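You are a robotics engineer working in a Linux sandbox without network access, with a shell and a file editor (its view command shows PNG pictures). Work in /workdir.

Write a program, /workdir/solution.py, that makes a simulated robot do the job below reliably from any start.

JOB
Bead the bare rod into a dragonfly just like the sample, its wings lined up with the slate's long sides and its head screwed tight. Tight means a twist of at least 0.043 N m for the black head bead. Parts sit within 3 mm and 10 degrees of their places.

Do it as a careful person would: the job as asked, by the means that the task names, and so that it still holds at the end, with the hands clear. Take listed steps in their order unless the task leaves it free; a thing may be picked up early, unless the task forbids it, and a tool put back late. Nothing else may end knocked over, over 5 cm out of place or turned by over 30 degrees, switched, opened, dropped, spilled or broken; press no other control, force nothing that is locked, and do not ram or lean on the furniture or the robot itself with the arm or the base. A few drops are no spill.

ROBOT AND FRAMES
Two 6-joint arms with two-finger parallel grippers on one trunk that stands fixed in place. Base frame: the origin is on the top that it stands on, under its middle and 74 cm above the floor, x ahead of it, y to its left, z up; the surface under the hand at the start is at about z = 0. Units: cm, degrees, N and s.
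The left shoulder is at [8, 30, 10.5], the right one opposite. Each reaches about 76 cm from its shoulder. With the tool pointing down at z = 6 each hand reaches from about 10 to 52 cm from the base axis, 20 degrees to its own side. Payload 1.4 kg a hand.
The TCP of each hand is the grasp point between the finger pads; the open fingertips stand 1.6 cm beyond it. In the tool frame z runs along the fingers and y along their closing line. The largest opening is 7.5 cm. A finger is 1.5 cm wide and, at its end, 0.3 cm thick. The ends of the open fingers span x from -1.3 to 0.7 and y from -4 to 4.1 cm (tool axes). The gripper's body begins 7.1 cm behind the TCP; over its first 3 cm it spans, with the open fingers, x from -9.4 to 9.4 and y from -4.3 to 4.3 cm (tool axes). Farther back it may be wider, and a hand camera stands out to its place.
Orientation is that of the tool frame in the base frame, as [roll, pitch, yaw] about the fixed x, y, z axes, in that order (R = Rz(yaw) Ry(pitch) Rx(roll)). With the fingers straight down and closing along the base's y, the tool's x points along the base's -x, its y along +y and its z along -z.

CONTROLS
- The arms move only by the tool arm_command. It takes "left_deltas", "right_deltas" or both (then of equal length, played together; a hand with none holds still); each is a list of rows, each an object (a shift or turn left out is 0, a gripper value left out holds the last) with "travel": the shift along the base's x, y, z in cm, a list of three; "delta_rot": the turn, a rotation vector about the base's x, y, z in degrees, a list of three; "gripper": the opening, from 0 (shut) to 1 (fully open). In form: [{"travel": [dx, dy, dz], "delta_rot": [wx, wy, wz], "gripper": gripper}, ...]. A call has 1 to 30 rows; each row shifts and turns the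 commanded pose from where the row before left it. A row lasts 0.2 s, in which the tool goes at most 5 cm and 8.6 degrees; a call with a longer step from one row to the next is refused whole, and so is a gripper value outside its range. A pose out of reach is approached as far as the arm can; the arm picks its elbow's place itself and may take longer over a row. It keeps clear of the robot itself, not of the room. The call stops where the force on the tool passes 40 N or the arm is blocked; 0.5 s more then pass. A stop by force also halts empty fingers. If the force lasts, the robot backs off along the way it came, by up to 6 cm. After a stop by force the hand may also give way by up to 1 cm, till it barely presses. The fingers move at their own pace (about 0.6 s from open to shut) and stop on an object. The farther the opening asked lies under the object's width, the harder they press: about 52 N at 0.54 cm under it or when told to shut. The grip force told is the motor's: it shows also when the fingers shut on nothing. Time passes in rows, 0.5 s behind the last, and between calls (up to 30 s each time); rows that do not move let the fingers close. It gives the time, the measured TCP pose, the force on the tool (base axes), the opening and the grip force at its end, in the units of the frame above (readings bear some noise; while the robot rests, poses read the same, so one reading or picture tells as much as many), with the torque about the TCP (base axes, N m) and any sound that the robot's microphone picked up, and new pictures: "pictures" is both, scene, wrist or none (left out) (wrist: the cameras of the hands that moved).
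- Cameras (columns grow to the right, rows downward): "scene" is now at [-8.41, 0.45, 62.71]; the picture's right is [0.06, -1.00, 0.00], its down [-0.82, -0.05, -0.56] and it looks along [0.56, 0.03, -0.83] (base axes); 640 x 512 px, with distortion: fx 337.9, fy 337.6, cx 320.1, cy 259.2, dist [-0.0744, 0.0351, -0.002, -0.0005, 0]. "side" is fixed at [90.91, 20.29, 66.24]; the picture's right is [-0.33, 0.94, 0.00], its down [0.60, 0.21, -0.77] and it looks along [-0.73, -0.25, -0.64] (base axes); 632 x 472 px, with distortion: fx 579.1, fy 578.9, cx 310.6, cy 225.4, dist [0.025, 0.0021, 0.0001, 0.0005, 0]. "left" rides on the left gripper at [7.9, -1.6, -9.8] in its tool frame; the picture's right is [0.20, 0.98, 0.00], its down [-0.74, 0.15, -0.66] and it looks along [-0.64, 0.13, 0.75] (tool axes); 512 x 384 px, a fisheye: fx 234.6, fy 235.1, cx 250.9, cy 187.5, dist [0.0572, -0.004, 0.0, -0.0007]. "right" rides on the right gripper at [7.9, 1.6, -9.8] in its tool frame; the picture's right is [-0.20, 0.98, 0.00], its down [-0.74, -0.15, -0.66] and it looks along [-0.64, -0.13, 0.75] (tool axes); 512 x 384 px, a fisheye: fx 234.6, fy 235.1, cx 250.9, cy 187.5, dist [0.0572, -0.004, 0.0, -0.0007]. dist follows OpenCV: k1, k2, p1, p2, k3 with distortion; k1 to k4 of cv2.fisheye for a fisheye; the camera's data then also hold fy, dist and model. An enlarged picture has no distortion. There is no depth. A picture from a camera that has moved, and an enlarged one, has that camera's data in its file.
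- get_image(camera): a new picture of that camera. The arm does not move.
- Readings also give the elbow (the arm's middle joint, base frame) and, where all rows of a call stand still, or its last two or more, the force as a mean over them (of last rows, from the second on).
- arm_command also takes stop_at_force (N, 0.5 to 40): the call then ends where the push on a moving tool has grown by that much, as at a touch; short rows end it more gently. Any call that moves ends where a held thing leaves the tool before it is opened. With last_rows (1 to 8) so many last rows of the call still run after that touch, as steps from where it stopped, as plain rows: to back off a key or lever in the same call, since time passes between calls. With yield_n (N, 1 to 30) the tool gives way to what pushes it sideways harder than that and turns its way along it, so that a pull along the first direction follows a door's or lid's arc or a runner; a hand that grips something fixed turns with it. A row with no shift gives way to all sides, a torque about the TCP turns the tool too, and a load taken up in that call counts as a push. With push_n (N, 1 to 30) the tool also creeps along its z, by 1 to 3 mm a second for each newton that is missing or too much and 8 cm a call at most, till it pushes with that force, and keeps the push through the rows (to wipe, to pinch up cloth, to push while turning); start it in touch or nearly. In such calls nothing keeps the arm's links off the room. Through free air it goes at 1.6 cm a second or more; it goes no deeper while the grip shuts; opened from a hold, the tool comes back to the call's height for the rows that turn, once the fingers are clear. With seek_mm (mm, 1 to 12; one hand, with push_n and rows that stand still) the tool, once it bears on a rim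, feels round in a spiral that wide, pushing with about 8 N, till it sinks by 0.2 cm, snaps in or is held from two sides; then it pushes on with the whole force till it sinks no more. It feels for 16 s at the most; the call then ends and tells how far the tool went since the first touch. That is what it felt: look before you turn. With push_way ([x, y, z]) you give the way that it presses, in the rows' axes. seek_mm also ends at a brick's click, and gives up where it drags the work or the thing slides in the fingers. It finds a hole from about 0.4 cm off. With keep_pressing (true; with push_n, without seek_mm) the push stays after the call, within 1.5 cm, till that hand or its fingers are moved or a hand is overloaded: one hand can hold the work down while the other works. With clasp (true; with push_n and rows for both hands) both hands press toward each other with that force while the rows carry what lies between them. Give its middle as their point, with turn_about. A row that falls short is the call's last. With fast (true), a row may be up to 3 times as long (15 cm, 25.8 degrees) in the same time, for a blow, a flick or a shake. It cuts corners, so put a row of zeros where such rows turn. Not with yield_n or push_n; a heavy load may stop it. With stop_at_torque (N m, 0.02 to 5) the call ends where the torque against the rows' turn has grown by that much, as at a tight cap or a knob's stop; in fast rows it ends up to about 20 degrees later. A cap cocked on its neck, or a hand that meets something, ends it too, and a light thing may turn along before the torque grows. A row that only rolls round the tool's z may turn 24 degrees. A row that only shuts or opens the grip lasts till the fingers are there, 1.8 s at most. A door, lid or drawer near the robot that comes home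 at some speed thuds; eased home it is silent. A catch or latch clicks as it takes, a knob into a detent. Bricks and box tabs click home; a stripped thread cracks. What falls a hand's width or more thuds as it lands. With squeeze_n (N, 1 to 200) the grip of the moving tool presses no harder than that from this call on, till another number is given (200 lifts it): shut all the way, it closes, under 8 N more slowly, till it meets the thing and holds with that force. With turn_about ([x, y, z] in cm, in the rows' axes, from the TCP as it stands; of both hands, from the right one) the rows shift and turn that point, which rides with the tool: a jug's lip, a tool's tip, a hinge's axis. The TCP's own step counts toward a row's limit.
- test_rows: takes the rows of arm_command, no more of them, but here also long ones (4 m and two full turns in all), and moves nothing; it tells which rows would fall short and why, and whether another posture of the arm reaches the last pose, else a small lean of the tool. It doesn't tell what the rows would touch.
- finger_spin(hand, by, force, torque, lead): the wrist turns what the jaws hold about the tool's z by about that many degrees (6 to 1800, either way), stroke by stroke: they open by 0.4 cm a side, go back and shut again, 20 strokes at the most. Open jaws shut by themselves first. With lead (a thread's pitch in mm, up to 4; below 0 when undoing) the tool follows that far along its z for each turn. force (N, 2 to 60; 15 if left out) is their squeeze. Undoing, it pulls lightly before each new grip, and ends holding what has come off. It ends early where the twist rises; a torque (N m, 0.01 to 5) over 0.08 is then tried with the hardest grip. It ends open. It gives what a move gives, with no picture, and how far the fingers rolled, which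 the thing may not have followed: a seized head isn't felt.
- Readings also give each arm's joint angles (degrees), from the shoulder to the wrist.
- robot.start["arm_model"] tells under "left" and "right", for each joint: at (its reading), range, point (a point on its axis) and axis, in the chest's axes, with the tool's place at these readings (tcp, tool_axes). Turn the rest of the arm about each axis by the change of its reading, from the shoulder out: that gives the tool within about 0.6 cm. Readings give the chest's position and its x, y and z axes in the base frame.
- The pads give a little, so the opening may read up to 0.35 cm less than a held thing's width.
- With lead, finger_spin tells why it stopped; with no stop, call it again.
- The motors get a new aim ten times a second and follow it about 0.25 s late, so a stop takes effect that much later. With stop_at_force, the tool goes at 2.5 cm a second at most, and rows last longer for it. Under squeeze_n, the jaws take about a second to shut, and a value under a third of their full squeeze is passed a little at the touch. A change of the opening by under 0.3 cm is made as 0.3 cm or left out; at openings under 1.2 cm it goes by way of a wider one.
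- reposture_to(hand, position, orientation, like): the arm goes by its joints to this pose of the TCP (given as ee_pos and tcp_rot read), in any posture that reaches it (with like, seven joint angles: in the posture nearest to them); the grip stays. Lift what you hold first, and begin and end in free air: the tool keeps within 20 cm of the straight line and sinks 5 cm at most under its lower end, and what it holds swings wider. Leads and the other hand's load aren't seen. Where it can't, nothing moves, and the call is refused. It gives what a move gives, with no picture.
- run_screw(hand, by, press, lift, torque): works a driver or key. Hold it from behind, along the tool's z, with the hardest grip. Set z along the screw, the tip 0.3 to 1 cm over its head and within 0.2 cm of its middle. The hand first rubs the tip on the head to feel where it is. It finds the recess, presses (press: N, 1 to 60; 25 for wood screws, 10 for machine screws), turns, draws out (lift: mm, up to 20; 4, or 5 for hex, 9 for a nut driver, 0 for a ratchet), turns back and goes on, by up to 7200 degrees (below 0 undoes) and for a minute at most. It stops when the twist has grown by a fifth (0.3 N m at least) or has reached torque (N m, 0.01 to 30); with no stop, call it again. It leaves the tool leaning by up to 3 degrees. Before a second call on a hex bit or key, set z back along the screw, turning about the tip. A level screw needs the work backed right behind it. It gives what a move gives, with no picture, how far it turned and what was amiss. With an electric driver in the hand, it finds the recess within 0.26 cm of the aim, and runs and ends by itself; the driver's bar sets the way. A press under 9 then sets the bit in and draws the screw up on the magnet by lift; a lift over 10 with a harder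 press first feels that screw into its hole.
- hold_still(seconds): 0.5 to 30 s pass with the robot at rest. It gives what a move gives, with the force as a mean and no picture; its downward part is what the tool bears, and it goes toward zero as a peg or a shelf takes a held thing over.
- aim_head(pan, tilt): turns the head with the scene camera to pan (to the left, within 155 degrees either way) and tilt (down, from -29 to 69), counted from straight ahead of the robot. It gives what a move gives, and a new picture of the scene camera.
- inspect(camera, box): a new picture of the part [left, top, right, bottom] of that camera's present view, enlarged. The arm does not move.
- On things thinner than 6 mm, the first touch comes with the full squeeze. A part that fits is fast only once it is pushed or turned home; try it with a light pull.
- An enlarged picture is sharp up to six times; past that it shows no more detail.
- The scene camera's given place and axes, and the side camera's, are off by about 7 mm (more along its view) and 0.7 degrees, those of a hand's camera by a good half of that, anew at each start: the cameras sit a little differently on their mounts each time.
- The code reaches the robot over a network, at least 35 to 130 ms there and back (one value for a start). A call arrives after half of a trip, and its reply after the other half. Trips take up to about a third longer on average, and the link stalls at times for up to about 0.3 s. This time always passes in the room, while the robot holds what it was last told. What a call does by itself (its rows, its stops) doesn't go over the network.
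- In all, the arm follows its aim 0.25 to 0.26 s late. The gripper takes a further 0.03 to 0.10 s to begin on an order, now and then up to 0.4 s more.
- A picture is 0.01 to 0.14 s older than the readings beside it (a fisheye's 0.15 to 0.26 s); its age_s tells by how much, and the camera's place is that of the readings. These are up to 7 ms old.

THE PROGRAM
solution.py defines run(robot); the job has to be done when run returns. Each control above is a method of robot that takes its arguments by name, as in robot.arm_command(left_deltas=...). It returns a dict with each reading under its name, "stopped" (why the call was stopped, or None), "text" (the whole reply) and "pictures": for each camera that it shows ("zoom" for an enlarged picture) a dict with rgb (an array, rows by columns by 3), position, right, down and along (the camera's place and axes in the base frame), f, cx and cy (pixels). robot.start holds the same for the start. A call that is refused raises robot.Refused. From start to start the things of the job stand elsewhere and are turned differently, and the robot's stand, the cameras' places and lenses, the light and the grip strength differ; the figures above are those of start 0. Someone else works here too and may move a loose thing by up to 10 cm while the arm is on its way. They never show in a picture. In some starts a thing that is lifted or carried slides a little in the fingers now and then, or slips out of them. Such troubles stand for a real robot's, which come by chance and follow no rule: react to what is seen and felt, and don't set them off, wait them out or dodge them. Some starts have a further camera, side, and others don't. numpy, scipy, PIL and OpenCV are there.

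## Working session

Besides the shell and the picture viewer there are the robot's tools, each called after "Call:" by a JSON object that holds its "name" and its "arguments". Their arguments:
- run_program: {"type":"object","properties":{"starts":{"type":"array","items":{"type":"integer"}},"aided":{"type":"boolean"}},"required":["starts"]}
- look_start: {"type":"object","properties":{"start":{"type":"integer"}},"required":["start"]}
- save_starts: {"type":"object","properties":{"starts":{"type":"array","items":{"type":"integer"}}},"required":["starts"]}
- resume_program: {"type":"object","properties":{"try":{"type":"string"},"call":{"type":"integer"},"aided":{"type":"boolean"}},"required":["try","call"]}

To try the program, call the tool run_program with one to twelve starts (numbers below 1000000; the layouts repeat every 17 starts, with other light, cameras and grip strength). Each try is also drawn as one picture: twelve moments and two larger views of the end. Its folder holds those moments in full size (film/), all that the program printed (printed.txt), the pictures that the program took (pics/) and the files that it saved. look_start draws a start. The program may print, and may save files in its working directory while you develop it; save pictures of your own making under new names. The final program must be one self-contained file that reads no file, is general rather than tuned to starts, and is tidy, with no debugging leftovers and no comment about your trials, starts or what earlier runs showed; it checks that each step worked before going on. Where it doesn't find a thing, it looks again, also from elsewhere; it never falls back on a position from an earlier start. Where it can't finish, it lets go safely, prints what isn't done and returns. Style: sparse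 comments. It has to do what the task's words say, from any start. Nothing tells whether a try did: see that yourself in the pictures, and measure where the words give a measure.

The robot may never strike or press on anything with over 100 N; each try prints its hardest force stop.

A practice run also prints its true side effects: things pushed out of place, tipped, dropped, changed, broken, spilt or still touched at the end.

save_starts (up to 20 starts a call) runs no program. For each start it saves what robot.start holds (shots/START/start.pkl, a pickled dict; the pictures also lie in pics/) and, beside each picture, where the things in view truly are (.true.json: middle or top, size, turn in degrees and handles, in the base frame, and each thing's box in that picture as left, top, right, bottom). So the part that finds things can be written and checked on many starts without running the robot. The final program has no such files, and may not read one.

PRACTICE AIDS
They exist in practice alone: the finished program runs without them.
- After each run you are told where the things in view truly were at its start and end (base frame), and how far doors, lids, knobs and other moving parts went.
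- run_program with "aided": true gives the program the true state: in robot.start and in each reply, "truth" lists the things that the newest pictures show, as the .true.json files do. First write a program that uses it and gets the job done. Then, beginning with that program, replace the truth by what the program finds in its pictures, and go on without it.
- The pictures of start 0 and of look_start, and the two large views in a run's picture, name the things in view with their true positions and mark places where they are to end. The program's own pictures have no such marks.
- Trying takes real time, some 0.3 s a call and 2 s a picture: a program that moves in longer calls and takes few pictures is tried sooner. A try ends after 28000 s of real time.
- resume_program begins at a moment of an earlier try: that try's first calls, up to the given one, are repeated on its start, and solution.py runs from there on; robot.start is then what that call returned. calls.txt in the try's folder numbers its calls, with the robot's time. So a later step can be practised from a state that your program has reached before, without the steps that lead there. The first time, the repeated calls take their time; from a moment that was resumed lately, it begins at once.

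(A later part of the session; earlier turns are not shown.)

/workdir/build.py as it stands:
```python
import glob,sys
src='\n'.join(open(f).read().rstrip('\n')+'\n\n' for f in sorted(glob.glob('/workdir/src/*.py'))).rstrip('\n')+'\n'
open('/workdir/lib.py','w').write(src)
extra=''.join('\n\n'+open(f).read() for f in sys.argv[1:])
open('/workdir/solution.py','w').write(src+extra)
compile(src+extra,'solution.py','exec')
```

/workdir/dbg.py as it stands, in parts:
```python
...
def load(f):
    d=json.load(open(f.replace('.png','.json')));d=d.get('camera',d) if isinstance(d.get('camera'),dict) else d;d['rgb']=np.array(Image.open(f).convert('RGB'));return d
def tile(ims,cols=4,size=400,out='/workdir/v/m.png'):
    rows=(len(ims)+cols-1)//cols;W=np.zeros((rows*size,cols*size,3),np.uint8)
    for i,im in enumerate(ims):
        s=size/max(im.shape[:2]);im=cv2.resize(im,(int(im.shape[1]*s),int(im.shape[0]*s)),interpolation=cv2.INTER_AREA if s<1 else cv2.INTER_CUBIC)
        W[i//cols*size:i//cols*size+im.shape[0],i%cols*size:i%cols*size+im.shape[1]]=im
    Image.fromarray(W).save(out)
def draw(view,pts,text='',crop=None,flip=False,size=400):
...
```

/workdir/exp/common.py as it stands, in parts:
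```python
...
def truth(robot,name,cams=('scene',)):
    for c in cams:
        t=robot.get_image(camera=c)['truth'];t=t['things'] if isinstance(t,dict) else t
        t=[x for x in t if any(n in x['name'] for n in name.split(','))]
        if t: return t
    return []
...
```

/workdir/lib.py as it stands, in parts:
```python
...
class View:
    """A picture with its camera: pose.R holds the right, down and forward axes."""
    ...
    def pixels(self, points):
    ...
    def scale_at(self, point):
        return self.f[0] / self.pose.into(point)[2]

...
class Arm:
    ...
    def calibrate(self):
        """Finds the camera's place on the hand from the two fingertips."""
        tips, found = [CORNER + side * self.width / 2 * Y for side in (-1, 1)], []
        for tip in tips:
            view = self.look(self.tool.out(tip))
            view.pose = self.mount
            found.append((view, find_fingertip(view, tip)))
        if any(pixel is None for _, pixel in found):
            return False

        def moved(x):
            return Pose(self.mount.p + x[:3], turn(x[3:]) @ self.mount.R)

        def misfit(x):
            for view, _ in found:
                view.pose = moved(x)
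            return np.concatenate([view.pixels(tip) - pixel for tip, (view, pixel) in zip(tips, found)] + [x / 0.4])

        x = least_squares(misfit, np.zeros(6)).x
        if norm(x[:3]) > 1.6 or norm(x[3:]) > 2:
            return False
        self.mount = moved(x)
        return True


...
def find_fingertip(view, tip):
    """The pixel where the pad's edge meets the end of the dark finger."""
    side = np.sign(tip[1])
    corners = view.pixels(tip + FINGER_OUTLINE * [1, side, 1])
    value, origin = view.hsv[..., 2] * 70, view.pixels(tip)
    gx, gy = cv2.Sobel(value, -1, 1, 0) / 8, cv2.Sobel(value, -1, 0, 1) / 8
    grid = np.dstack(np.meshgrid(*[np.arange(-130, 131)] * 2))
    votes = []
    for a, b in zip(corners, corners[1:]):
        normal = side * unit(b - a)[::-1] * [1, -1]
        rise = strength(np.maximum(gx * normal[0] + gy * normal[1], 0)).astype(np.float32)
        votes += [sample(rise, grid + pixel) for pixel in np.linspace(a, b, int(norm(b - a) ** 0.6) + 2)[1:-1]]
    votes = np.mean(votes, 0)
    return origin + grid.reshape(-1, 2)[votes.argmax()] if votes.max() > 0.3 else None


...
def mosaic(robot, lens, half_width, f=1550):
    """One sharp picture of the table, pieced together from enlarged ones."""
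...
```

Call:
{"name": "run_program", "arguments": {"starts": [19,22,23,24,26,27,28,30,31,32,33,21], "aided": true}}

```text
start 19: the program ran to its end; ended at 11 s after 19 calls; force stops 0; side effects: none; picture: runs/014_start19/film.png
truly, at the start (base frame, cm): slate rod stand middle [37.5, 5.5, 9.5], turned 0.0 degrees; purple bead middle [56.3, 7.4, 1.8], turned -149.0 degrees; blue bead middle [17.8, 6.9, 1.7], turned -101.0 degrees; green bead middle [17.9, -5.0, 1.7], turned 30.0 degrees; blue bead middle [37.6, -0.7, 1.7], turned -18.0 degrees; green bead middle [53.2, -5.6, 1.7], turned 130.0 degrees; orange bead middle [52.7, 8.1, 1.7], turned -111.0 degrees; gold spacer bead middle [27.4, 3.3, 1.5], turned -46.0 degrees; pink wing pair middle [38.3, 13.8, 2.2], turned 10.0 degrees; large teal bead middle [25.6, -5.5, 1.8], turned 95.0 degrees; white wing pair middle [20.5, 16.0, 3.5], turned 0.0 degrees; gold spacer bead middle [71.3, 4.5, 0.5], turned -130.0 degrees; black head bead middle [46.4, -6.9, 2.0], turned 126.0 degrees; sample dragonfly middle [54.0, 15.5, 10.2], turned 0.0 degrees; cream bead board middle [37.5, 6.5, 1.5], turned 0.0 degrees; yellow bead middle [54.0, 4.0, 1.7], turned 0.0 degrees
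truly, at the end (base frame, cm): slate rod stand middle [37.5, 5.5, 9.5], turned 0.0 degrees; purple bead middle [56.3, 7.4, 1.8], turned -149.0 degrees; blue bead middle [17.8, 6.9, 1.7], turned -101.0 degrees; green bead middle [17.9, -5.0, 1.7], turned 30.0 degrees; blue bead middle [37.6, -0.7, 1.7], turned -18.0 degrees; green bead middle [53.2, -5.6, 1.7], turned 130.0 degrees; orange bead middle [52.7, 8.1, 1.7], turned -111.0 degrees; gold spacer bead middle [27.4, 3.3, 1.5], turned -46.0 degrees; pink wing pair middle [38.3, 13.8, 2.2], turned 10.0 degrees; large teal bead middle [25.6, -5.5, 1.8], turned 95.0 degrees; white wing pair middle [20.5, 16.0, 3.5], turned 0.0 degrees; gold spacer bead middle [71.3, 4.5, 0.5], turned -130.0 degrees; black head bead middle [46.4, -6.9, 2.0], turned 126.0 degrees; cream bead board middle [37.5, 6.5, 1.5], turned 0.0 degrees; red bead middle [22.0, -1.5, 1.7], turned 0.0 degrees; sample dragonfly middle [54.0, 15.5, 10.2], turned 0.0 degrees
True [-0.28  0.05  0.36] True [0.31 0.17 0.1 ]

start 22: the program ran to its end; ended at 12 s after 19 calls; force stops 0; side effects: none; picture: runs/014_start22/film.png
truly, at the start (base frame, cm): slate rod stand middle [42.5, -5.5, 9.5], turned -180.0 degrees; purple bead middle [35.7, -14.5, 1.8], turned 127.0 degrees; blue bead middle [41.4, -20.6, 1.7], turned 91.0 degrees; green bead middle [65.5, -6.0, 1.7], turned -5.0 degrees; blue bead middle [35.5, 6.8, 1.7], turned 139.0 degrees; green bead middle [40.3, 2.1, 1.7], turned 132.0 degrees; orange bead middle [43.6, -16.1, 1.7], turned 19.0 degrees; gold spacer bead middle [53.2, -7.1, 1.5], turned -34.0 degrees; pink wing pair middle [64.8, -22.6, 1.7], turned 45.0 degrees; large teal bead middle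 [28.2, 5.8, 1.8], turned -56.0 degrees; white wing pair middle [59.5, -16.0, 3.5], turned 180.0 degrees; gold spacer bead middle [13.9, -8.2, 1.5], turned -59.0 degrees; black head bead middle [23.4, 9.2, 1.0], turned 70.0 degrees; sample dragonfly middle [26.0, -15.5, 10.2], turned 180.0 degrees; cream bead board middle [42.5, -6.5, 1.5], turned 180.0 degrees; yellow bead middle [26.0, -4.0, 1.7], turned 180.0 degrees
truly, at the end (base frame, cm): slate rod stand middle [42.5, -5.5, 9.5], turned -180.0 degrees; purple bead middle [35.7, -14.5, 1.8], turned 127.0 degrees; blue bead middle [41.4, -20.6, 1.7], turned 91.0 degrees; green bead middle [65.5, -6.0, 1.7], turned -5.0 degrees; blue bead middle [35.5, 6.8, 1.7], turned 139.0 degrees; green bead middle [40.3, 2.1, 1.7], turned 132.0 degrees; orange bead middle [43.6, -16.1, 1.7], turned 19.0 degrees; gold spacer bead middle [53.2, -7.1, 1.5], turned -34.0 degrees; pink wing pair middle [64.8, -22.6, 1.7], turned 45.0 degrees; large teal bead middle [28.2, 5.8, 1.8], turned -56.0 degrees; white wing pair middle [59.5, -16.0, 3.5], turned 180.0 degrees; gold spacer bead middle [13.9, -8.2, 1.5], turned -59.0 degrees; black head bead middle [23.4, 9.2, 1.0], turned 70.0 degrees; sample dragonfly middle [26.0, -15.5, 10.2], turned 180.0 degrees; yellow bead middle [26.0, -4.0, 1.7], turned 180.0 degrees; cream bead board middle [42.5, -6.5, 1.5], turned 180.0 degrees
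True [ 0.22  0.2  -0.24] True [0.21 0.01 0.24]

start 23: the program ran to its end; ended at 11 s after 19 calls; force stops 0; side effects: none; picture: runs/014_start23/film.png
truly, at the start (base frame, cm): slate rod stand middle [42.5, 5.5, 9.5], turned 0.0 degrees; purple bead middle [44.6, 14.7, 1.8], turned 111.0 degrees; blue bead middle [35.7, 12.7, 1.7], turned -1.0 degrees; green bead middle [38.0, -4.3, 1.7], turned 31.0 degrees; blue bead middle [17.3, 0.4, 1.7], turned -5.0 degrees; green bead middle [45.5, -6.4, 1.7], turned -176.0 degrees; orange bead middle [35.2, 22.9, 0.7], turned 34.0 degrees; gold spacer bead middle [41.1, 19.9, 1.5], turned -67.0 degrees; pink wing pair middle [25.5, 10.5, 2.4], turned 0.0 degrees; large teal bead middle [42.2, -1.1, 1.8], turned 97.0 degrees; white wing pair middle [25.5, 16.0, 3.5], turned 0.0 degrees; gold spacer bead middle [63.0, -10.8, 0.5], turned 111.0 degrees; black head bead middle [74.9, 2.5, 1.0], turned 85.0 degrees; sample dragonfly middle [59.0, 15.5, 10.2], turned 0.0 degrees; cream bead board middle [42.5, 6.5, 1.5], turned 0.0 degrees; red bead middle [27.0, -1.5, 1.7], turned 0.0 degrees
truly, at the end (base frame, cm): slate rod stand middle [42.5, 5.5, 9.5], turned 0.0 degrees; purple bead middle [44.6, 14.7, 1.8], turned 111.0 degrees; blue bead middle [35.7, 12.7, 1.7], turned -1.0 degrees; green bead middle [38.0, -4.3, 1.7], turned 31.0 degrees; blue bead middle [17.3, 0.4, 1.7], turned -5.0 degrees; green bead middle [45.5, -6.4, 1.7], turned -176.0 degrees; orange bead middle [35.2, 22.9, 0.7], turned 34.0 degrees; gold spacer bead middle [41.1, 19.9, 1.5], turned -67.0 degrees; pink wing pair middle [25.5, 10.5, 2.4], turned 0.0 degrees; large teal bead middle [42.2, -1.1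, 1.8], turned 97.0 degrees; white wing pair middle [25.5, 16.0, 3.5], turned 0.0 degrees; gold spacer bead middle [63.0, -10.8, 0.5], turned 111.0 degrees; black head bead middle [74.9, 2.5, 1.0], turned 85.0 degrees; red bead middle [27.0, -1.5, 1.7], turned 0.0 degrees; cream bead board middle [42.5, 6.5, 1.5], turned 0.0 degrees
True [ 0.5   0.13 -0.33] True [-0.31  0.03  0.26]

start 24: the program ran to its end; ended at 11 s after 19 calls; force stops 0; side effects: none; picture: runs/014_start24/film.png
truly, at the start (base frame, cm): slate rod stand middle [37.6, 5.3, 9.5], turned -1.0 degrees; purple bead middle [50.1, 7.2, 1.8], turned 61.0 degrees; blue bead middle [41.1, 18.4, 1.7], turned 90.0 degrees; green bead middle [39.4, -6.8, 1.7], turned -68.0 degrees; blue bead middle [18.3, -4.8, 1.7], turned -59.0 degrees; green bead middle [52.4, 0.2, 1.7], turned -84.0 degrees; orange bead middle [30.2, 11.8, 1.7], turned -165.0 degrees; gold spacer bead middle [46.0, 7.0, 1.5], turned 23.0 degrees; pink wing pair middle [33.8, 19.9, 1.7], turned -52.0 degrees; large teal bead middle [10.2, 1.3, 1.8], turned 133.0 degrees; white wing pair middle [20.8, 16.1, 3.5], turned -1.0 degrees; gold spacer bead middle [39.7, -1.9, 1.5], turned 20.0 degrees; black head bead middle [66.6, 7.6, 2.0], turned -153.0 degrees; sample dragonfly middle [54.3, 14.9, 10.2], turned -1.0 degrees; cream bead board middle [37.6, 6.3, 1.5], turned -1.0 degrees; yellow bead middle [54.0, 3.4, 1.7], turned -1.0 degrees
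truly, at the end (base frame, cm): slate rod stand middle [37.6, 5.3, 9.5], turned -1.0 degrees; purple bead middle [50.1, 7.2, 1.8], turned 61.0 degrees; blue bead middle [41.1, 18.4, 1.7], turned 90.0 degrees; green bead middle [39.4, -6.8, 1.7], turned -68.0 degrees; blue bead middle [18.3, -4.8, 1.7], turned -59.0 degrees; green bead middle [52.4, 0.2, 1.7], turned -84.0 degrees; orange bead middle [30.2, 11.8, 1.7], turned -165.0 degrees; gold spacer bead middle [46.0, 7.0, 1.5], turned 23.0 degrees; pink wing pair middle [33.8, 19.9, 1.7], turned -52.0 degrees; large teal bead middle [10.2, 1.3, 1.8], turned 133.0 degrees; white wing pair middle [20.8, 16.1, 3.5], turned -1.0 degrees; gold spacer bead middle [39.7, -1.9, 1.5], turned 20.0 degrees; black head bead middle [66.6, 7.6, 2.0], turned -153.0 degrees; cream bead board middle [37.6, 6.3, 1.5], turned -1.0 degrees; red bead middle [21.9, -1.4, 1.7], turned -1.0 degrees; sample dragonfly middle [54.3, 14.9, 10.2], turned -1.0 degrees
True [-0.21  0.22  0.34] True [ 0.54 -0.3  -0.02]

start 26: the program ran to its end; ended at 11 s after 19 calls; force stops 0; side effects: none; picture: runs/014_start26/film.png
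truly, at the start (base frame, cm): slate rod stand middle [37.5, 5.5, 9.5], turned 0.0 degrees; purple bead middle [40.8, 12.6, 1.8], turned 51.0 degrees; blue bead middle [40.5, 18.7, 1.7], turned -61.0 degrees; green bead middle [35.1, -7.5, 1.7], turned -48.0 degrees; blue bead middle [8.1, 12.5, 1.7], turned -81.0 degrees; green bead middle [58.6, -3.3, 1.7], turned 166.0 degrees; orange bead middle [46.5, 5.4, 1.7], turned 72.0 degrees; gold spacer bead middle [21.4, 18.8, 1.5], turned 80.0 degrees; pink wing pair middle [23.5, 23.0, 1.2], turned 179.0 degrees; large teal bead middle [30.4, -9.2, 1.1], turned -35.0 degrees; white wing pair middle [20.5, 16.0, 3.5], turned 0.0 degrees; gold spacer bead middle [25.6, -9.4, 0.5], turned -103.0 degrees; black head bead middle [47.3, 0.5, 2.0], turned 114.0 degrees; sample dragonfly middle [54.0, 15.5, 10.2], turned 0.0 degrees; cream bead board middle [37.5, 6.5, 1.5], turned 0.0 degrees; yellow bead middle [54.0, 4.0, 1.7], turned 0.0 degrees
truly, at the end (base frame, cm): slate rod stand middle [37.5, 5.5, 9.5], turned 0.0 degrees; purple bead middle [40.8, 12.6, 1.8], turned 51.0 degrees; blue bead middle [40.5, 18.7, 1.7], turned -61.0 degrees; green bead middle [35.1, -7.5, 1.7], turned -48.0 degrees; blue bead middle [8.1, 12.5, 1.7], turned -81.0 degrees; green bead middle [58.6, -3.3, 1.7], turned 166.0 degrees; orange bead middle [46.5, 5.4, 1.7], turned 72.0 degrees; gold spacer bead middle [21.4, 18.8, 1.5], turned 80.0 degrees; pink wing pair middle [23.5, 23.0, 1.2], turned 179.0 degrees; large teal bead middle [30.4, -9.2, 1.1], turned -35.0 degrees; white wing pair middle [20.5, 16.0, 3.5], turned 0.0 degrees; gold spacer bead middle [25.6, -9.4, 0.5], turned -103.0 degrees; black head bead middle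 [47.3, 0.5, 2.0], turned 114.0 degrees; red bead middle [22.0, -1.5, 1.7], turned 0.0 degrees; cream bead board middle [37.5, 6.5, 1.5], turned 0.0 degrees; sample dragonfly middle [54.0, 15.5, 10.2], turned 0.0 degrees
True [ 1.37 -0.13 -0.19] True [ 0.41 -0.03  0.01]

start 27: the program ran to its end; ended at 11 s after 19 calls; force stops 0; side effects: none; picture: runs/014_start27/film.png
truly, at the start (base frame, cm): slate rod stand middle [37.5, 5.5, 9.5], turned 0.0 degrees; purple bead middle [36.1, 20.6, 1.8], turned -37.0 degrees; blue bead middle [29.9, 15.6, 1.7], turned -123.0 degrees; green bead middle [18.7, -12.1, 0.7], turned 9.0 degrees; blue bead middle [14.1, 4.0, 1.7], turned -58.0 degrees; green bead middle [67.6, 8.0, 1.7], turned 75.0 degrees; orange bead middle [28.4, 3.4, 1.7], turned -87.0 degrees; gold spacer bead middle [37.9, 12.5, 1.5], turned -178.0 degrees; pink wing pair middle [20.5, 10.5, 2.4], turned 0.0 degrees; large teal bead middle [55.9, -5.3, 1.8], turned -107.0 degrees; white wing pair middle [20.5, 16.0, 3.5], turned 0.0 degrees; gold spacer bead middle [32.7, -9.3, 0.5], turned -55.0 degrees; black head bead middle [45.2, -11.1, 1.0], turned -33.0 degrees; sample dragonfly middle [54.0, 15.5, 10.2], turned 0.0 degrees; cream bead board middle [37.5, 6.5, 1.5], turned 0.0 degrees; yellow bead middle [54.0, 4.0, 1.7], turned 0.0 degrees
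truly, at the end (base frame, cm): slate rod stand middle [37.5, 5.5, 9.5], turned 0.0 degrees; purple bead middle [36.1, 20.6, 1.8], turned -37.0 degrees; blue bead middle [29.9, 15.6, 1.7], turned -123.0 degrees; green bead middle [18.7, -12.1, 0.7], turned 9.0 degrees; blue bead middle [14.1, 4.0, 1.7], turned -58.0 degrees; green bead middle [67.6, 8.0, 1.7], turned 75.0 degrees; orange bead middle [28.4, 3.4, 1.7], turned -87.0 degrees; gold spacer bead middle [37.9, 12.5, 1.5], turned -178.0 degrees; pink wing pair middle [20.5, 10.5, 2.4], turned 0.0 degrees; large teal bead middle [55.9, -5.3, 1.8], turned -107.0 degrees; white wing pair middle [20.5, 16.0, 3.5], turned 0.0 degrees; gold spacer bead middle [32.7, -9.3, 0.5], turned -55.0 degrees; black head bead middle [45.2, -11.1, 1.0], turned -33.0 degrees; red bead middle [22.0, -1.5, 1.7], turned 0.0 degrees; cream bead board middle [37.5, 6.5, 1.5], turned 0.0 degrees; sample dragonfly middle [54.0, 15.5, 10.2], turned 0.0 degrees
True [-0.01  0.39  0.11] True [-0.13  0.07  0.22]

start 28: the program ran to its end; ended at 12 s after 19 calls; force stops 0; side effects: none; picture: runs/014_start28/film.png
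truly, at the start (base frame, cm): slate rod stand middle [43.2, 4.9, 9.5], turned 2.0 degrees; purple bead middle [62.1, 8.0, 1.8], turned -154.0 degrees; blue bead middle [46.7, 17.1, 1.7], turned 39.0 degrees; green bead middle [14.2, 11.3, 1.7], turned -71.0 degrees; blue bead middle [23.2, -8.7, 1.7], turned -174.0 degrees; green bead middle [41.8, -13.4, 0.7], turned -179.0 degrees; orange bead middle [36.8, 12.4, 1.7], turned -146.0 degrees; gold spacer bead middle [21.0, 23.0, 0.5], turned -115.0 degrees; pink wing pair middle [38.8, 21.2, 1.7], turned -144.0 degrees; large teal bead middle [52.9, -2.0, 1.8], turned -174.0 degrees; white wing pair middle [25.9, 14.8, 3.5], turned 2.0 degrees; gold spacer bead middle [32.6, -8.1, 1.5], turned -129.0 degrees; black head bead middle [64.2, -10.1, 1.0], turned 10.0 degrees; sample dragonfly middle [59.4, 15.4, 10.2], turned 2.0 degrees; cream bead board middle [43.1, 5.9, 1.5], turned 2.0 degrees; red bead middle [27.9, -2.6, 1.7], turned 2.0 degrees
truly, at the end (base frame, cm): slate rod stand middle [43.2, 4.9, 9.5], turned 2.0 degrees; purple bead middle [62.1, 8.0, 1.8], turned -154.0 degrees; blue bead middle [46.7, 17.1, 1.7], turned 39.0 degrees; green bead middle [14.2, 11.3, 1.7], turned -71.0 degrees; blue bead middle [23.2, -8.7, 1.7], turned -174.0 degrees; green bead middle [41.8, -13.4, 0.7], turned -179.0 degrees; orange bead middle [36.8, 12.4, 1.7], turned -146.0 degrees; gold spacer bead middle [21.0, 23.0, 0.5], turned -115.0 degrees; pink wing pair middle [38.8, 21.2, 1.7], turned -144.0 degrees; large teal bead middle [52.9, -2.0, 1.8], turned -174.0 degrees; white wing pair middle [25.9, 14.8, 3.5], turned 2.0 degrees; gold spacer bead middle [32.6, -8.1, 1.5], turned -129.0 degrees; black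 head bead middle [64.2, -10.1, 1.0], turned 10.0 degrees; red bead middle [27.9, -2.6, 1.7], turned 2.0 degrees; cream bead board middle [43.1, 5.9, 1.5], turned 2.0 degrees
True [ 0.06 -0.03  0.28] True [-0.18 -0.22  0.27]

start 30: the program ran to its end; ended at 12 s after 19 calls; force stops 0; side effects: none; picture: runs/014_start30/film.png
truly, at the start (base frame, cm): slate rod stand middle [38.6, 4.5, 9.5], turned 0.0 degrees; purple bead middle [59.6, 8.2, 1.8], turned 88.0 degrees; blue bead middle [42.7, 23.8, 0.7], turned -150.0 degrees; green bead middle [21.5, -12.0, 0.7], turned 63.0 degrees; blue bead middle [26.8, -5.4, 1.7], turned 42.0 degrees; green bead middle [62.1, 2.7, 1.7], turned -18.0 degrees; orange bead middle [28.2, 5.4, 1.7], turned -130.0 degrees; gold spacer bead middle [32.6, 18.5, 1.5], turned -175.0 degrees; pink wing pair middle [35.6, 12.1, 2.2], turned 168.0 degrees; large teal bead middle [36.0, -4.3, 1.8], turned -127.0 degrees; white wing pair middle [21.7, 15.1, 3.5], turned 0.0 degrees; gold spacer bead middle [30.8, -4.2, 1.5], turned -11.0 degrees; black head bead middle [40.7, -5.9, 2.0], turned 101.0 degrees; sample dragonfly middle [55.2, 14.3, 10.2], turned 0.0 degrees; cream bead board middle [38.6, 5.5, 1.5], turned 0.0 degrees; yellow bead middle [55.1, 2.8, 1.7], turned 0.0 degrees
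truly, at the end (base frame, cm): slate rod stand middle [38.6, 4.5, 9.5], turned 0.0 degrees; purple bead middle [59.6, 8.2, 1.8], turned 88.0 degrees; blue bead middle [42.7, 23.8, 0.7], turned -150.0 degrees; green bead middle [21.5, -12.0, 0.7], turned 63.0 degrees; blue bead middle [26.8, -5.4, 1.7], turned 42.0 degrees; green bead middle [62.1, 2.7, 1.7], turned -18.0 degrees; orange bead middle [28.2, 5.4, 1.7], turned -130.0 degrees; gold spacer bead middle [32.6, 18.5, 1.5], turned -175.0 degrees; pink wing pair middle [35.6, 12.1, 2.2], turned 168.0 degrees; large teal bead middle [36.0, -4.3, 1.8], turned -127.0 degrees; white wing pair middle [21.7, 15.1, 3.5], turned 0.0 degrees; gold spacer bead middle [30.8, -4.2, 1.5], turned -11.0 degrees; black head bead middle [40.7, -5.9, 2.0], turned 101.0 degrees; red bead middle [23.0, -2.5, 1.7], turned 0.0 degrees; cream bead board middle [38.6, 5.5, 1.5], turned 0.0 degrees; sample dragonfly middle [55.2, 14.3, 10.2], turned 0.0 degrees
True [-0.29 -0.15  0.39] True [ 0.73  0.17 -0.58]

start 31: the program ran to its end; ended at 11 s after 19 calls; force stops 0; side effects: none; picture: runs/014_start31/film.png
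truly, at the start (base frame, cm): slate rod stand middle [37.5, 5.5, 9.5], turned 0.0 degrees; purple bead middle [33.9, 13.3, 1.8], turned -33.0 degrees; blue bead middle [31.9, 23.0, 0.7], turned 138.0 degrees; green bead middle [15.6, -9.8, 0.7], turned 128.0 degrees; blue bead middle [12.0, 9.8, 1.7], turned -131.0 degrees; green bead middle [67.8, 4.1, 1.7], turned -59.0 degrees; orange bead middle [36.7, 18.9, 1.7], turned -121.0 degrees; gold spacer bead middle [19.6, 6.4, 1.5], turned -44.0 degrees; pink wing pair middle [18.0, 21.4, 1.7], turned 21.0 degrees; large teal bead middle [12.0, 5.9, 1.8], turned 102.0 degrees; white wing pair middle [20.5, 16.0, 3.5], turned 0.0 degrees; gold spacer bead middle [64.4, 8.8, 1.5], turned 40.0 degrees; black head bead middle [35.0, -1.0, 2.0], turned 87.0 degrees; sample dragonfly middle [54.0, 15.5, 10.2], turned 0.0 degrees; cream bead board middle [37.5, 6.5, 1.5], turned 0.0 degrees; yellow bead middle [54.0, 4.0, 1.7], turned 0.0 degrees
truly, at the end (base frame, cm): slate rod stand middle [37.5, 5.5, 9.5], turned 0.0 degrees; purple bead middle [33.9, 13.3, 1.8], turned -33.0 degrees; blue bead middle [31.9, 23.0, 0.7], turned 138.0 degrees; green bead middle [15.6, -9.8, 0.7], turned 128.0 degrees; blue bead middle [12.0, 9.8, 1.7], turned -131.0 degrees; green bead middle [67.8, 4.1, 1.7], turned -59.0 degrees; orange bead middle [36.7, 18.9, 1.7], turned -121.0 degrees; gold spacer bead middle [19.6, 6.4, 1.5], turned -44.0 degrees; pink wing pair middle [18.0, 21.4, 1.7], turned 21.0 degrees; large teal bead middle [12.0, 5.9, 1.8], turned 102.0 degrees; white wing pair middle [20.5, 16.0, 3.5], turned 0.0 degrees; gold spacer bead middle [64.4, 8.8, 1.5], turned 40.0 degrees; black head bead middle [35.0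, -1.0, 2.0], turned 87.0 degrees; red bead middle [22.0, -1.5, 1.7], turned 0.0 degrees; cream bead board middle [37.5, 6.5, 1.5], turned 0.0 degrees; sample dragonfly middle [54.0, 15.5, 10.2], turned 0.0 degrees
True [ 0.22 -0.27  0.55] True [ 0.18 -0.22  0.04]

start 32: the program ran to its end; ended at 11 s after 19 calls; force stops 0; side effects: none; picture: runs/014_start32/film.png
truly, at the start (base frame, cm): slate rod stand middle [37.5, 5.5, 9.5], turned 0.0 degrees; purple bead middle [45.9, 8.8, 1.8], turned -9.0 degrees; blue bead middle [41.3, 19.7, 1.7], turned 14.0 degrees; green bead middle [18.5, -1.2, 1.7], turned -66.0 degrees; blue bead middle [26.6, -9.7, 0.7], turned 91.0 degrees; green bead middle [56.6, -9.4, 0.7], turned 75.0 degrees; orange bead middle [42.3, 14.7, 1.7], turned 94.0 degrees; gold spacer bead middle [36.6, 21.9, 0.8], turned 179.0 degrees; pink wing pair middle [18.8, 21.3, 1.2], turned -179.0 degrees; large teal bead middle [15.0, -6.8, 1.8], turned 138.0 degrees; white wing pair middle [20.5, 16.0, 3.5], turned 0.0 degrees; gold spacer bead middle [66.3, 4.6, 1.5], turned 175.0 degrees; black head bead middle [34.5, -14.9, 1.0], turned -68.0 degrees; sample dragonfly middle [54.0, 15.5, 10.2], turned 0.0 degrees; cream bead board middle [37.5, 6.5, 1.5], turned 0.0 degrees; yellow bead middle [54.0, 4.0, 1.7], turned 0.0 degrees
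truly, at the end (base frame, cm): slate rod stand middle [37.5, 5.5, 9.5], turned 0.0 degrees; purple bead middle [45.9, 8.8, 1.8], turned -9.0 degrees; blue bead middle [41.3, 19.7, 1.7], turned 14.0 degrees; green bead middle [18.5, -1.2, 1.7], turned -66.0 degrees; blue bead middle [26.6, -9.7, 0.7], turned 91.0 degrees; green bead middle [56.6, -9.4, 0.7], turned 75.0 degrees; orange bead middle [42.3, 14.7, 1.7], turned 94.0 degrees; gold spacer bead middle [36.6, 21.9, 0.8], turned 179.0 degrees; pink wing pair middle [18.8, 21.3, 1.2], turned -179.0 degrees; large teal bead middle [15.0, -6.8, 1.8], turned 138.0 degrees; white wing pair middle [20.5, 16.0, 3.5], turned 0.0 degrees; gold spacer bead middle [66.3, 4.6, 1.5], turned 175.0 degrees; black head bead middle [34.5, -14.9, 1.0], turned -68.0 degrees; red bead middle [22.0, -1.5, 1.7], turned 0.0 degrees; cream bead board middle [37.5, 6.5, 1.5], turned 0.0 degrees; sample dragonfly middle [54.0, 15.5, 10.2], turned 0.0 degrees
True [ 0.74 -0.43  0.11] True [0.18 0.06 0.18]

start 33: the program ran to its end; ended at 12 s after 19 calls; force stops 0; side effects: none; picture: runs/014_start33/film.png
truly, at the start (base frame, cm): slate rod stand middle [39.9, 6.1, 9.5], turned -3.0 degrees; purple bead middle [54.4, 9.1, 1.8], turned 5.0 degrees; blue bead middle [23.8, 7.7, 1.7], turned 54.0 degrees; green bead middle [23.2, -7.3, 0.7], turned 92.0 degrees; blue bead middle [14.1, 3.4, 1.7], turned 146.0 degrees; green bead middle [37.9, -1.2, 1.7], turned -42.0 degrees; orange bead middle [38.0, 13.4, 1.7], turned -20.0 degrees; gold spacer bead middle [48.3, 9.1, 1.5], turned 18.0 degrees; pink wing pair middle [30.7, 9.2, 2.2], turned 104.0 degrees; large teal bead middle [32.1, -3.9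, 1.8], turned 69.0 degrees; white wing pair middle [23.5, 17.5, 3.5], turned -3.0 degrees; gold spacer bead middle [69.1, -1.7, 1.5], turned -39.0 degrees; black head bead middle [60.3, -8.0, 2.0], turned -163.0 degrees; sample dragonfly middle [56.9, 15.3, 10.2], turned -3.0 degrees; cream bead board middle [40.0, 7.1, 1.5], turned -3.0 degrees; yellow bead middle [56.3, 3.8, 1.7], turned -3.0 degrees
truly, at the end (base frame, cm): slate rod stand middle [39.9, 6.1, 9.5], turned -3.0 degrees; purple bead middle [54.4, 9.1, 1.8], turned 5.0 degrees; blue bead middle [23.8, 7.7, 1.7], turned 54.0 degrees; green bead middle [23.2, -7.3, 0.7], turned 92.0 degrees; blue bead middle [14.1, 3.4, 1.7], turned 146.0 degrees; green bead middle [37.9, -1.2, 1.7], turned -42.0 degrees; orange bead middle [38.0, 13.4, 1.7], turned -20.0 degrees; gold spacer bead middle [48.3, 9.1, 1.5], turned 18.0 degrees; pink wing pair middle [30.7, 9.2, 2.2], turned 104.0 degrees; large teal bead middle [32.1, -3.9, 1.8], turned 69.0 degrees; white wing pair middle [23.5, 17.5, 3.5], turned -3.0 degrees; gold spacer bead middle [69.1, -1.7, 1.5], turned -39.0 degrees; black head bead middle [60.3, -8.0, 2.0], turned -163.0 degrees; cream bead board middle [40.0, 7.1, 1.5], turned -3.0 degrees; red bead middle [24.1, -0.1, 1.7], turned -3.0 degrees; sample dragonfly middle [56.9, 15.3, 10.2], turned -3.0 degrees
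True [ 0.17 -0.26  0.36] True [-0.01 -0.44  0.08]

start 21: the program ran to its end; ended at 11 s after 19 calls; force stops 0; side effects: none; picture: runs/014_start21/film.png
truly, at the start (base frame, cm): slate rod stand middle [42.2, 4.5, 9.5], turned 2.0 degrees; purple bead middle [61.8, 5.0, 1.8], turned 117.0 degrees; blue bead middle [47.5, 17.1, 1.7], turned 76.0 degrees; green bead middle [23.2, -8.2, 1.7], turned 167.0 degrees; blue bead middle [15.3, 14.6, 1.7], turned -75.0 degrees; green bead middle [63.1, 0.1, 1.7], turned -98.0 degrees; orange bead middle [32.1, 22.7, 0.7], turned 14.0 degrees; gold spacer bead middle [34.2, 2.5, 1.5], turned -126.0 degrees; pink wing pair middle [22.4, 6.8, 2.2], turned 20.0 degrees; large teal bead middle [42.2, -6.9, 1.8], turned 155.0 degrees; white wing pair middle [24.8, 14.4, 3.5], turned 2.0 degrees; gold spacer bead middle [48.9, -11.5, 0.5], turned -136.0 degrees; black head bead middle [52.8, -3.0, 2.0], turned -123.0 degrees; sample dragonfly middle [58.3, 15.1, 10.2], turned 2.0 degrees; cream bead board middle [42.2, 5.5, 1.5], turned 2.0 degrees; red bead middle [27.0, -3.1, 1.7], turned 2.0 degrees
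truly, at the end (base frame, cm): slate rod stand middle [42.2, 4.5, 9.5], turned 2.0 degrees; purple bead middle [61.8, 5.0, 1.8], turned 117.0 degrees; blue bead middle [47.5, 17.1, 1.7], turned 76.0 degrees; green bead middle [23.2, -8.2, 1.7], turned 167.0 degrees; blue bead middle [15.3, 14.6, 1.7], turned -75.0 degrees; green bead middle [63.1, 0.1, 1.7], turned -98.0 degrees; orange bead middle [32.1, 22.7, 0.7], turned 14.0 degrees; gold spacer bead middle [34.2, 2.5, 1.5], turned -126.0 degrees; pink wing pair middle [22.4, 6.8, 2.2], turned 20.0 degrees; large teal bead middle [42.2, -6.9, 1.8], turned 155.0 degrees; white wing pair middle [24.8, 14.4, 3.5], turned 2.0 degrees; gold spacer bead middle [48.9, -11.5, 0.5], turned -136.0 degrees; black head bead middle [52.8, -3.0, 2.0], turned -123.0 degrees; red bead middle [27.0, -3.1, 1.7], turned 2.0 degrees; cream bead board middle [42.2, 5.5, 1.5], turned 2.0 degrees; sample dragonfly middle [58.3, 15.1, 10.2], turned 2.0 degrees
True [-0.03 -0.14 -0.43] True [ 0.1  -0.13 -0.43]
```

```bash
cd /workdir && sed -i 's/np.arange(-130, 131)/np.arange(-180, 181)/; s/norm(x\[:3\]) > 1.6 or norm(x\[3:\]) > 2:/norm(x[:3]) > 2.3 or norm(x[3:]) > 2.5:/' src/c_arm.py && python build.py && cat > mos.py <<'EOF'
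from lib import *
import dbg,pickle,glob,lay
def mosaics():
    for f in sorted(glob.glob('/workdir/runs/*/mosaic.pkl')):
        s=int(f.split('start')[1].split('/')[0]);yield s,View(pickle.load(open(f,'rb'))[0]),lay.truth(s%17)
EOF
python - <<'EOF'
from mos import *
M={s:(v,T) for s,v,T in mosaics()}
ims=[]
for s,n,w in((19,'white',8),(22,'white',8),(26,'white',8),(31,'white',8),(22,'pink',7),(30,'pink',7),(28,'black',2.5),(27,'black',2.5),(23,'black',2.5),(26,'teal',2.5),(32,'gold',2.5),(30,'blue',2.5),(19,'sample',9),(22,'sample',9),(33,'stand',10)):
    v,T=M[s];t=sorted([t for t in T if n in t['name']],key=lambda t:-(t['tilt']%180))[0];c=np.array(t['centre']);k=v.scale_at(c)*w
    ims.append(dbg.draw(v,[v.pixels(c)+[[-k,-k],[k,k]]],f'{s} {n}',crop=1.0,size=310))
dbg.tile(ims,5,310);print(v.size)
EOF
```

```text
[1678 1497]
```

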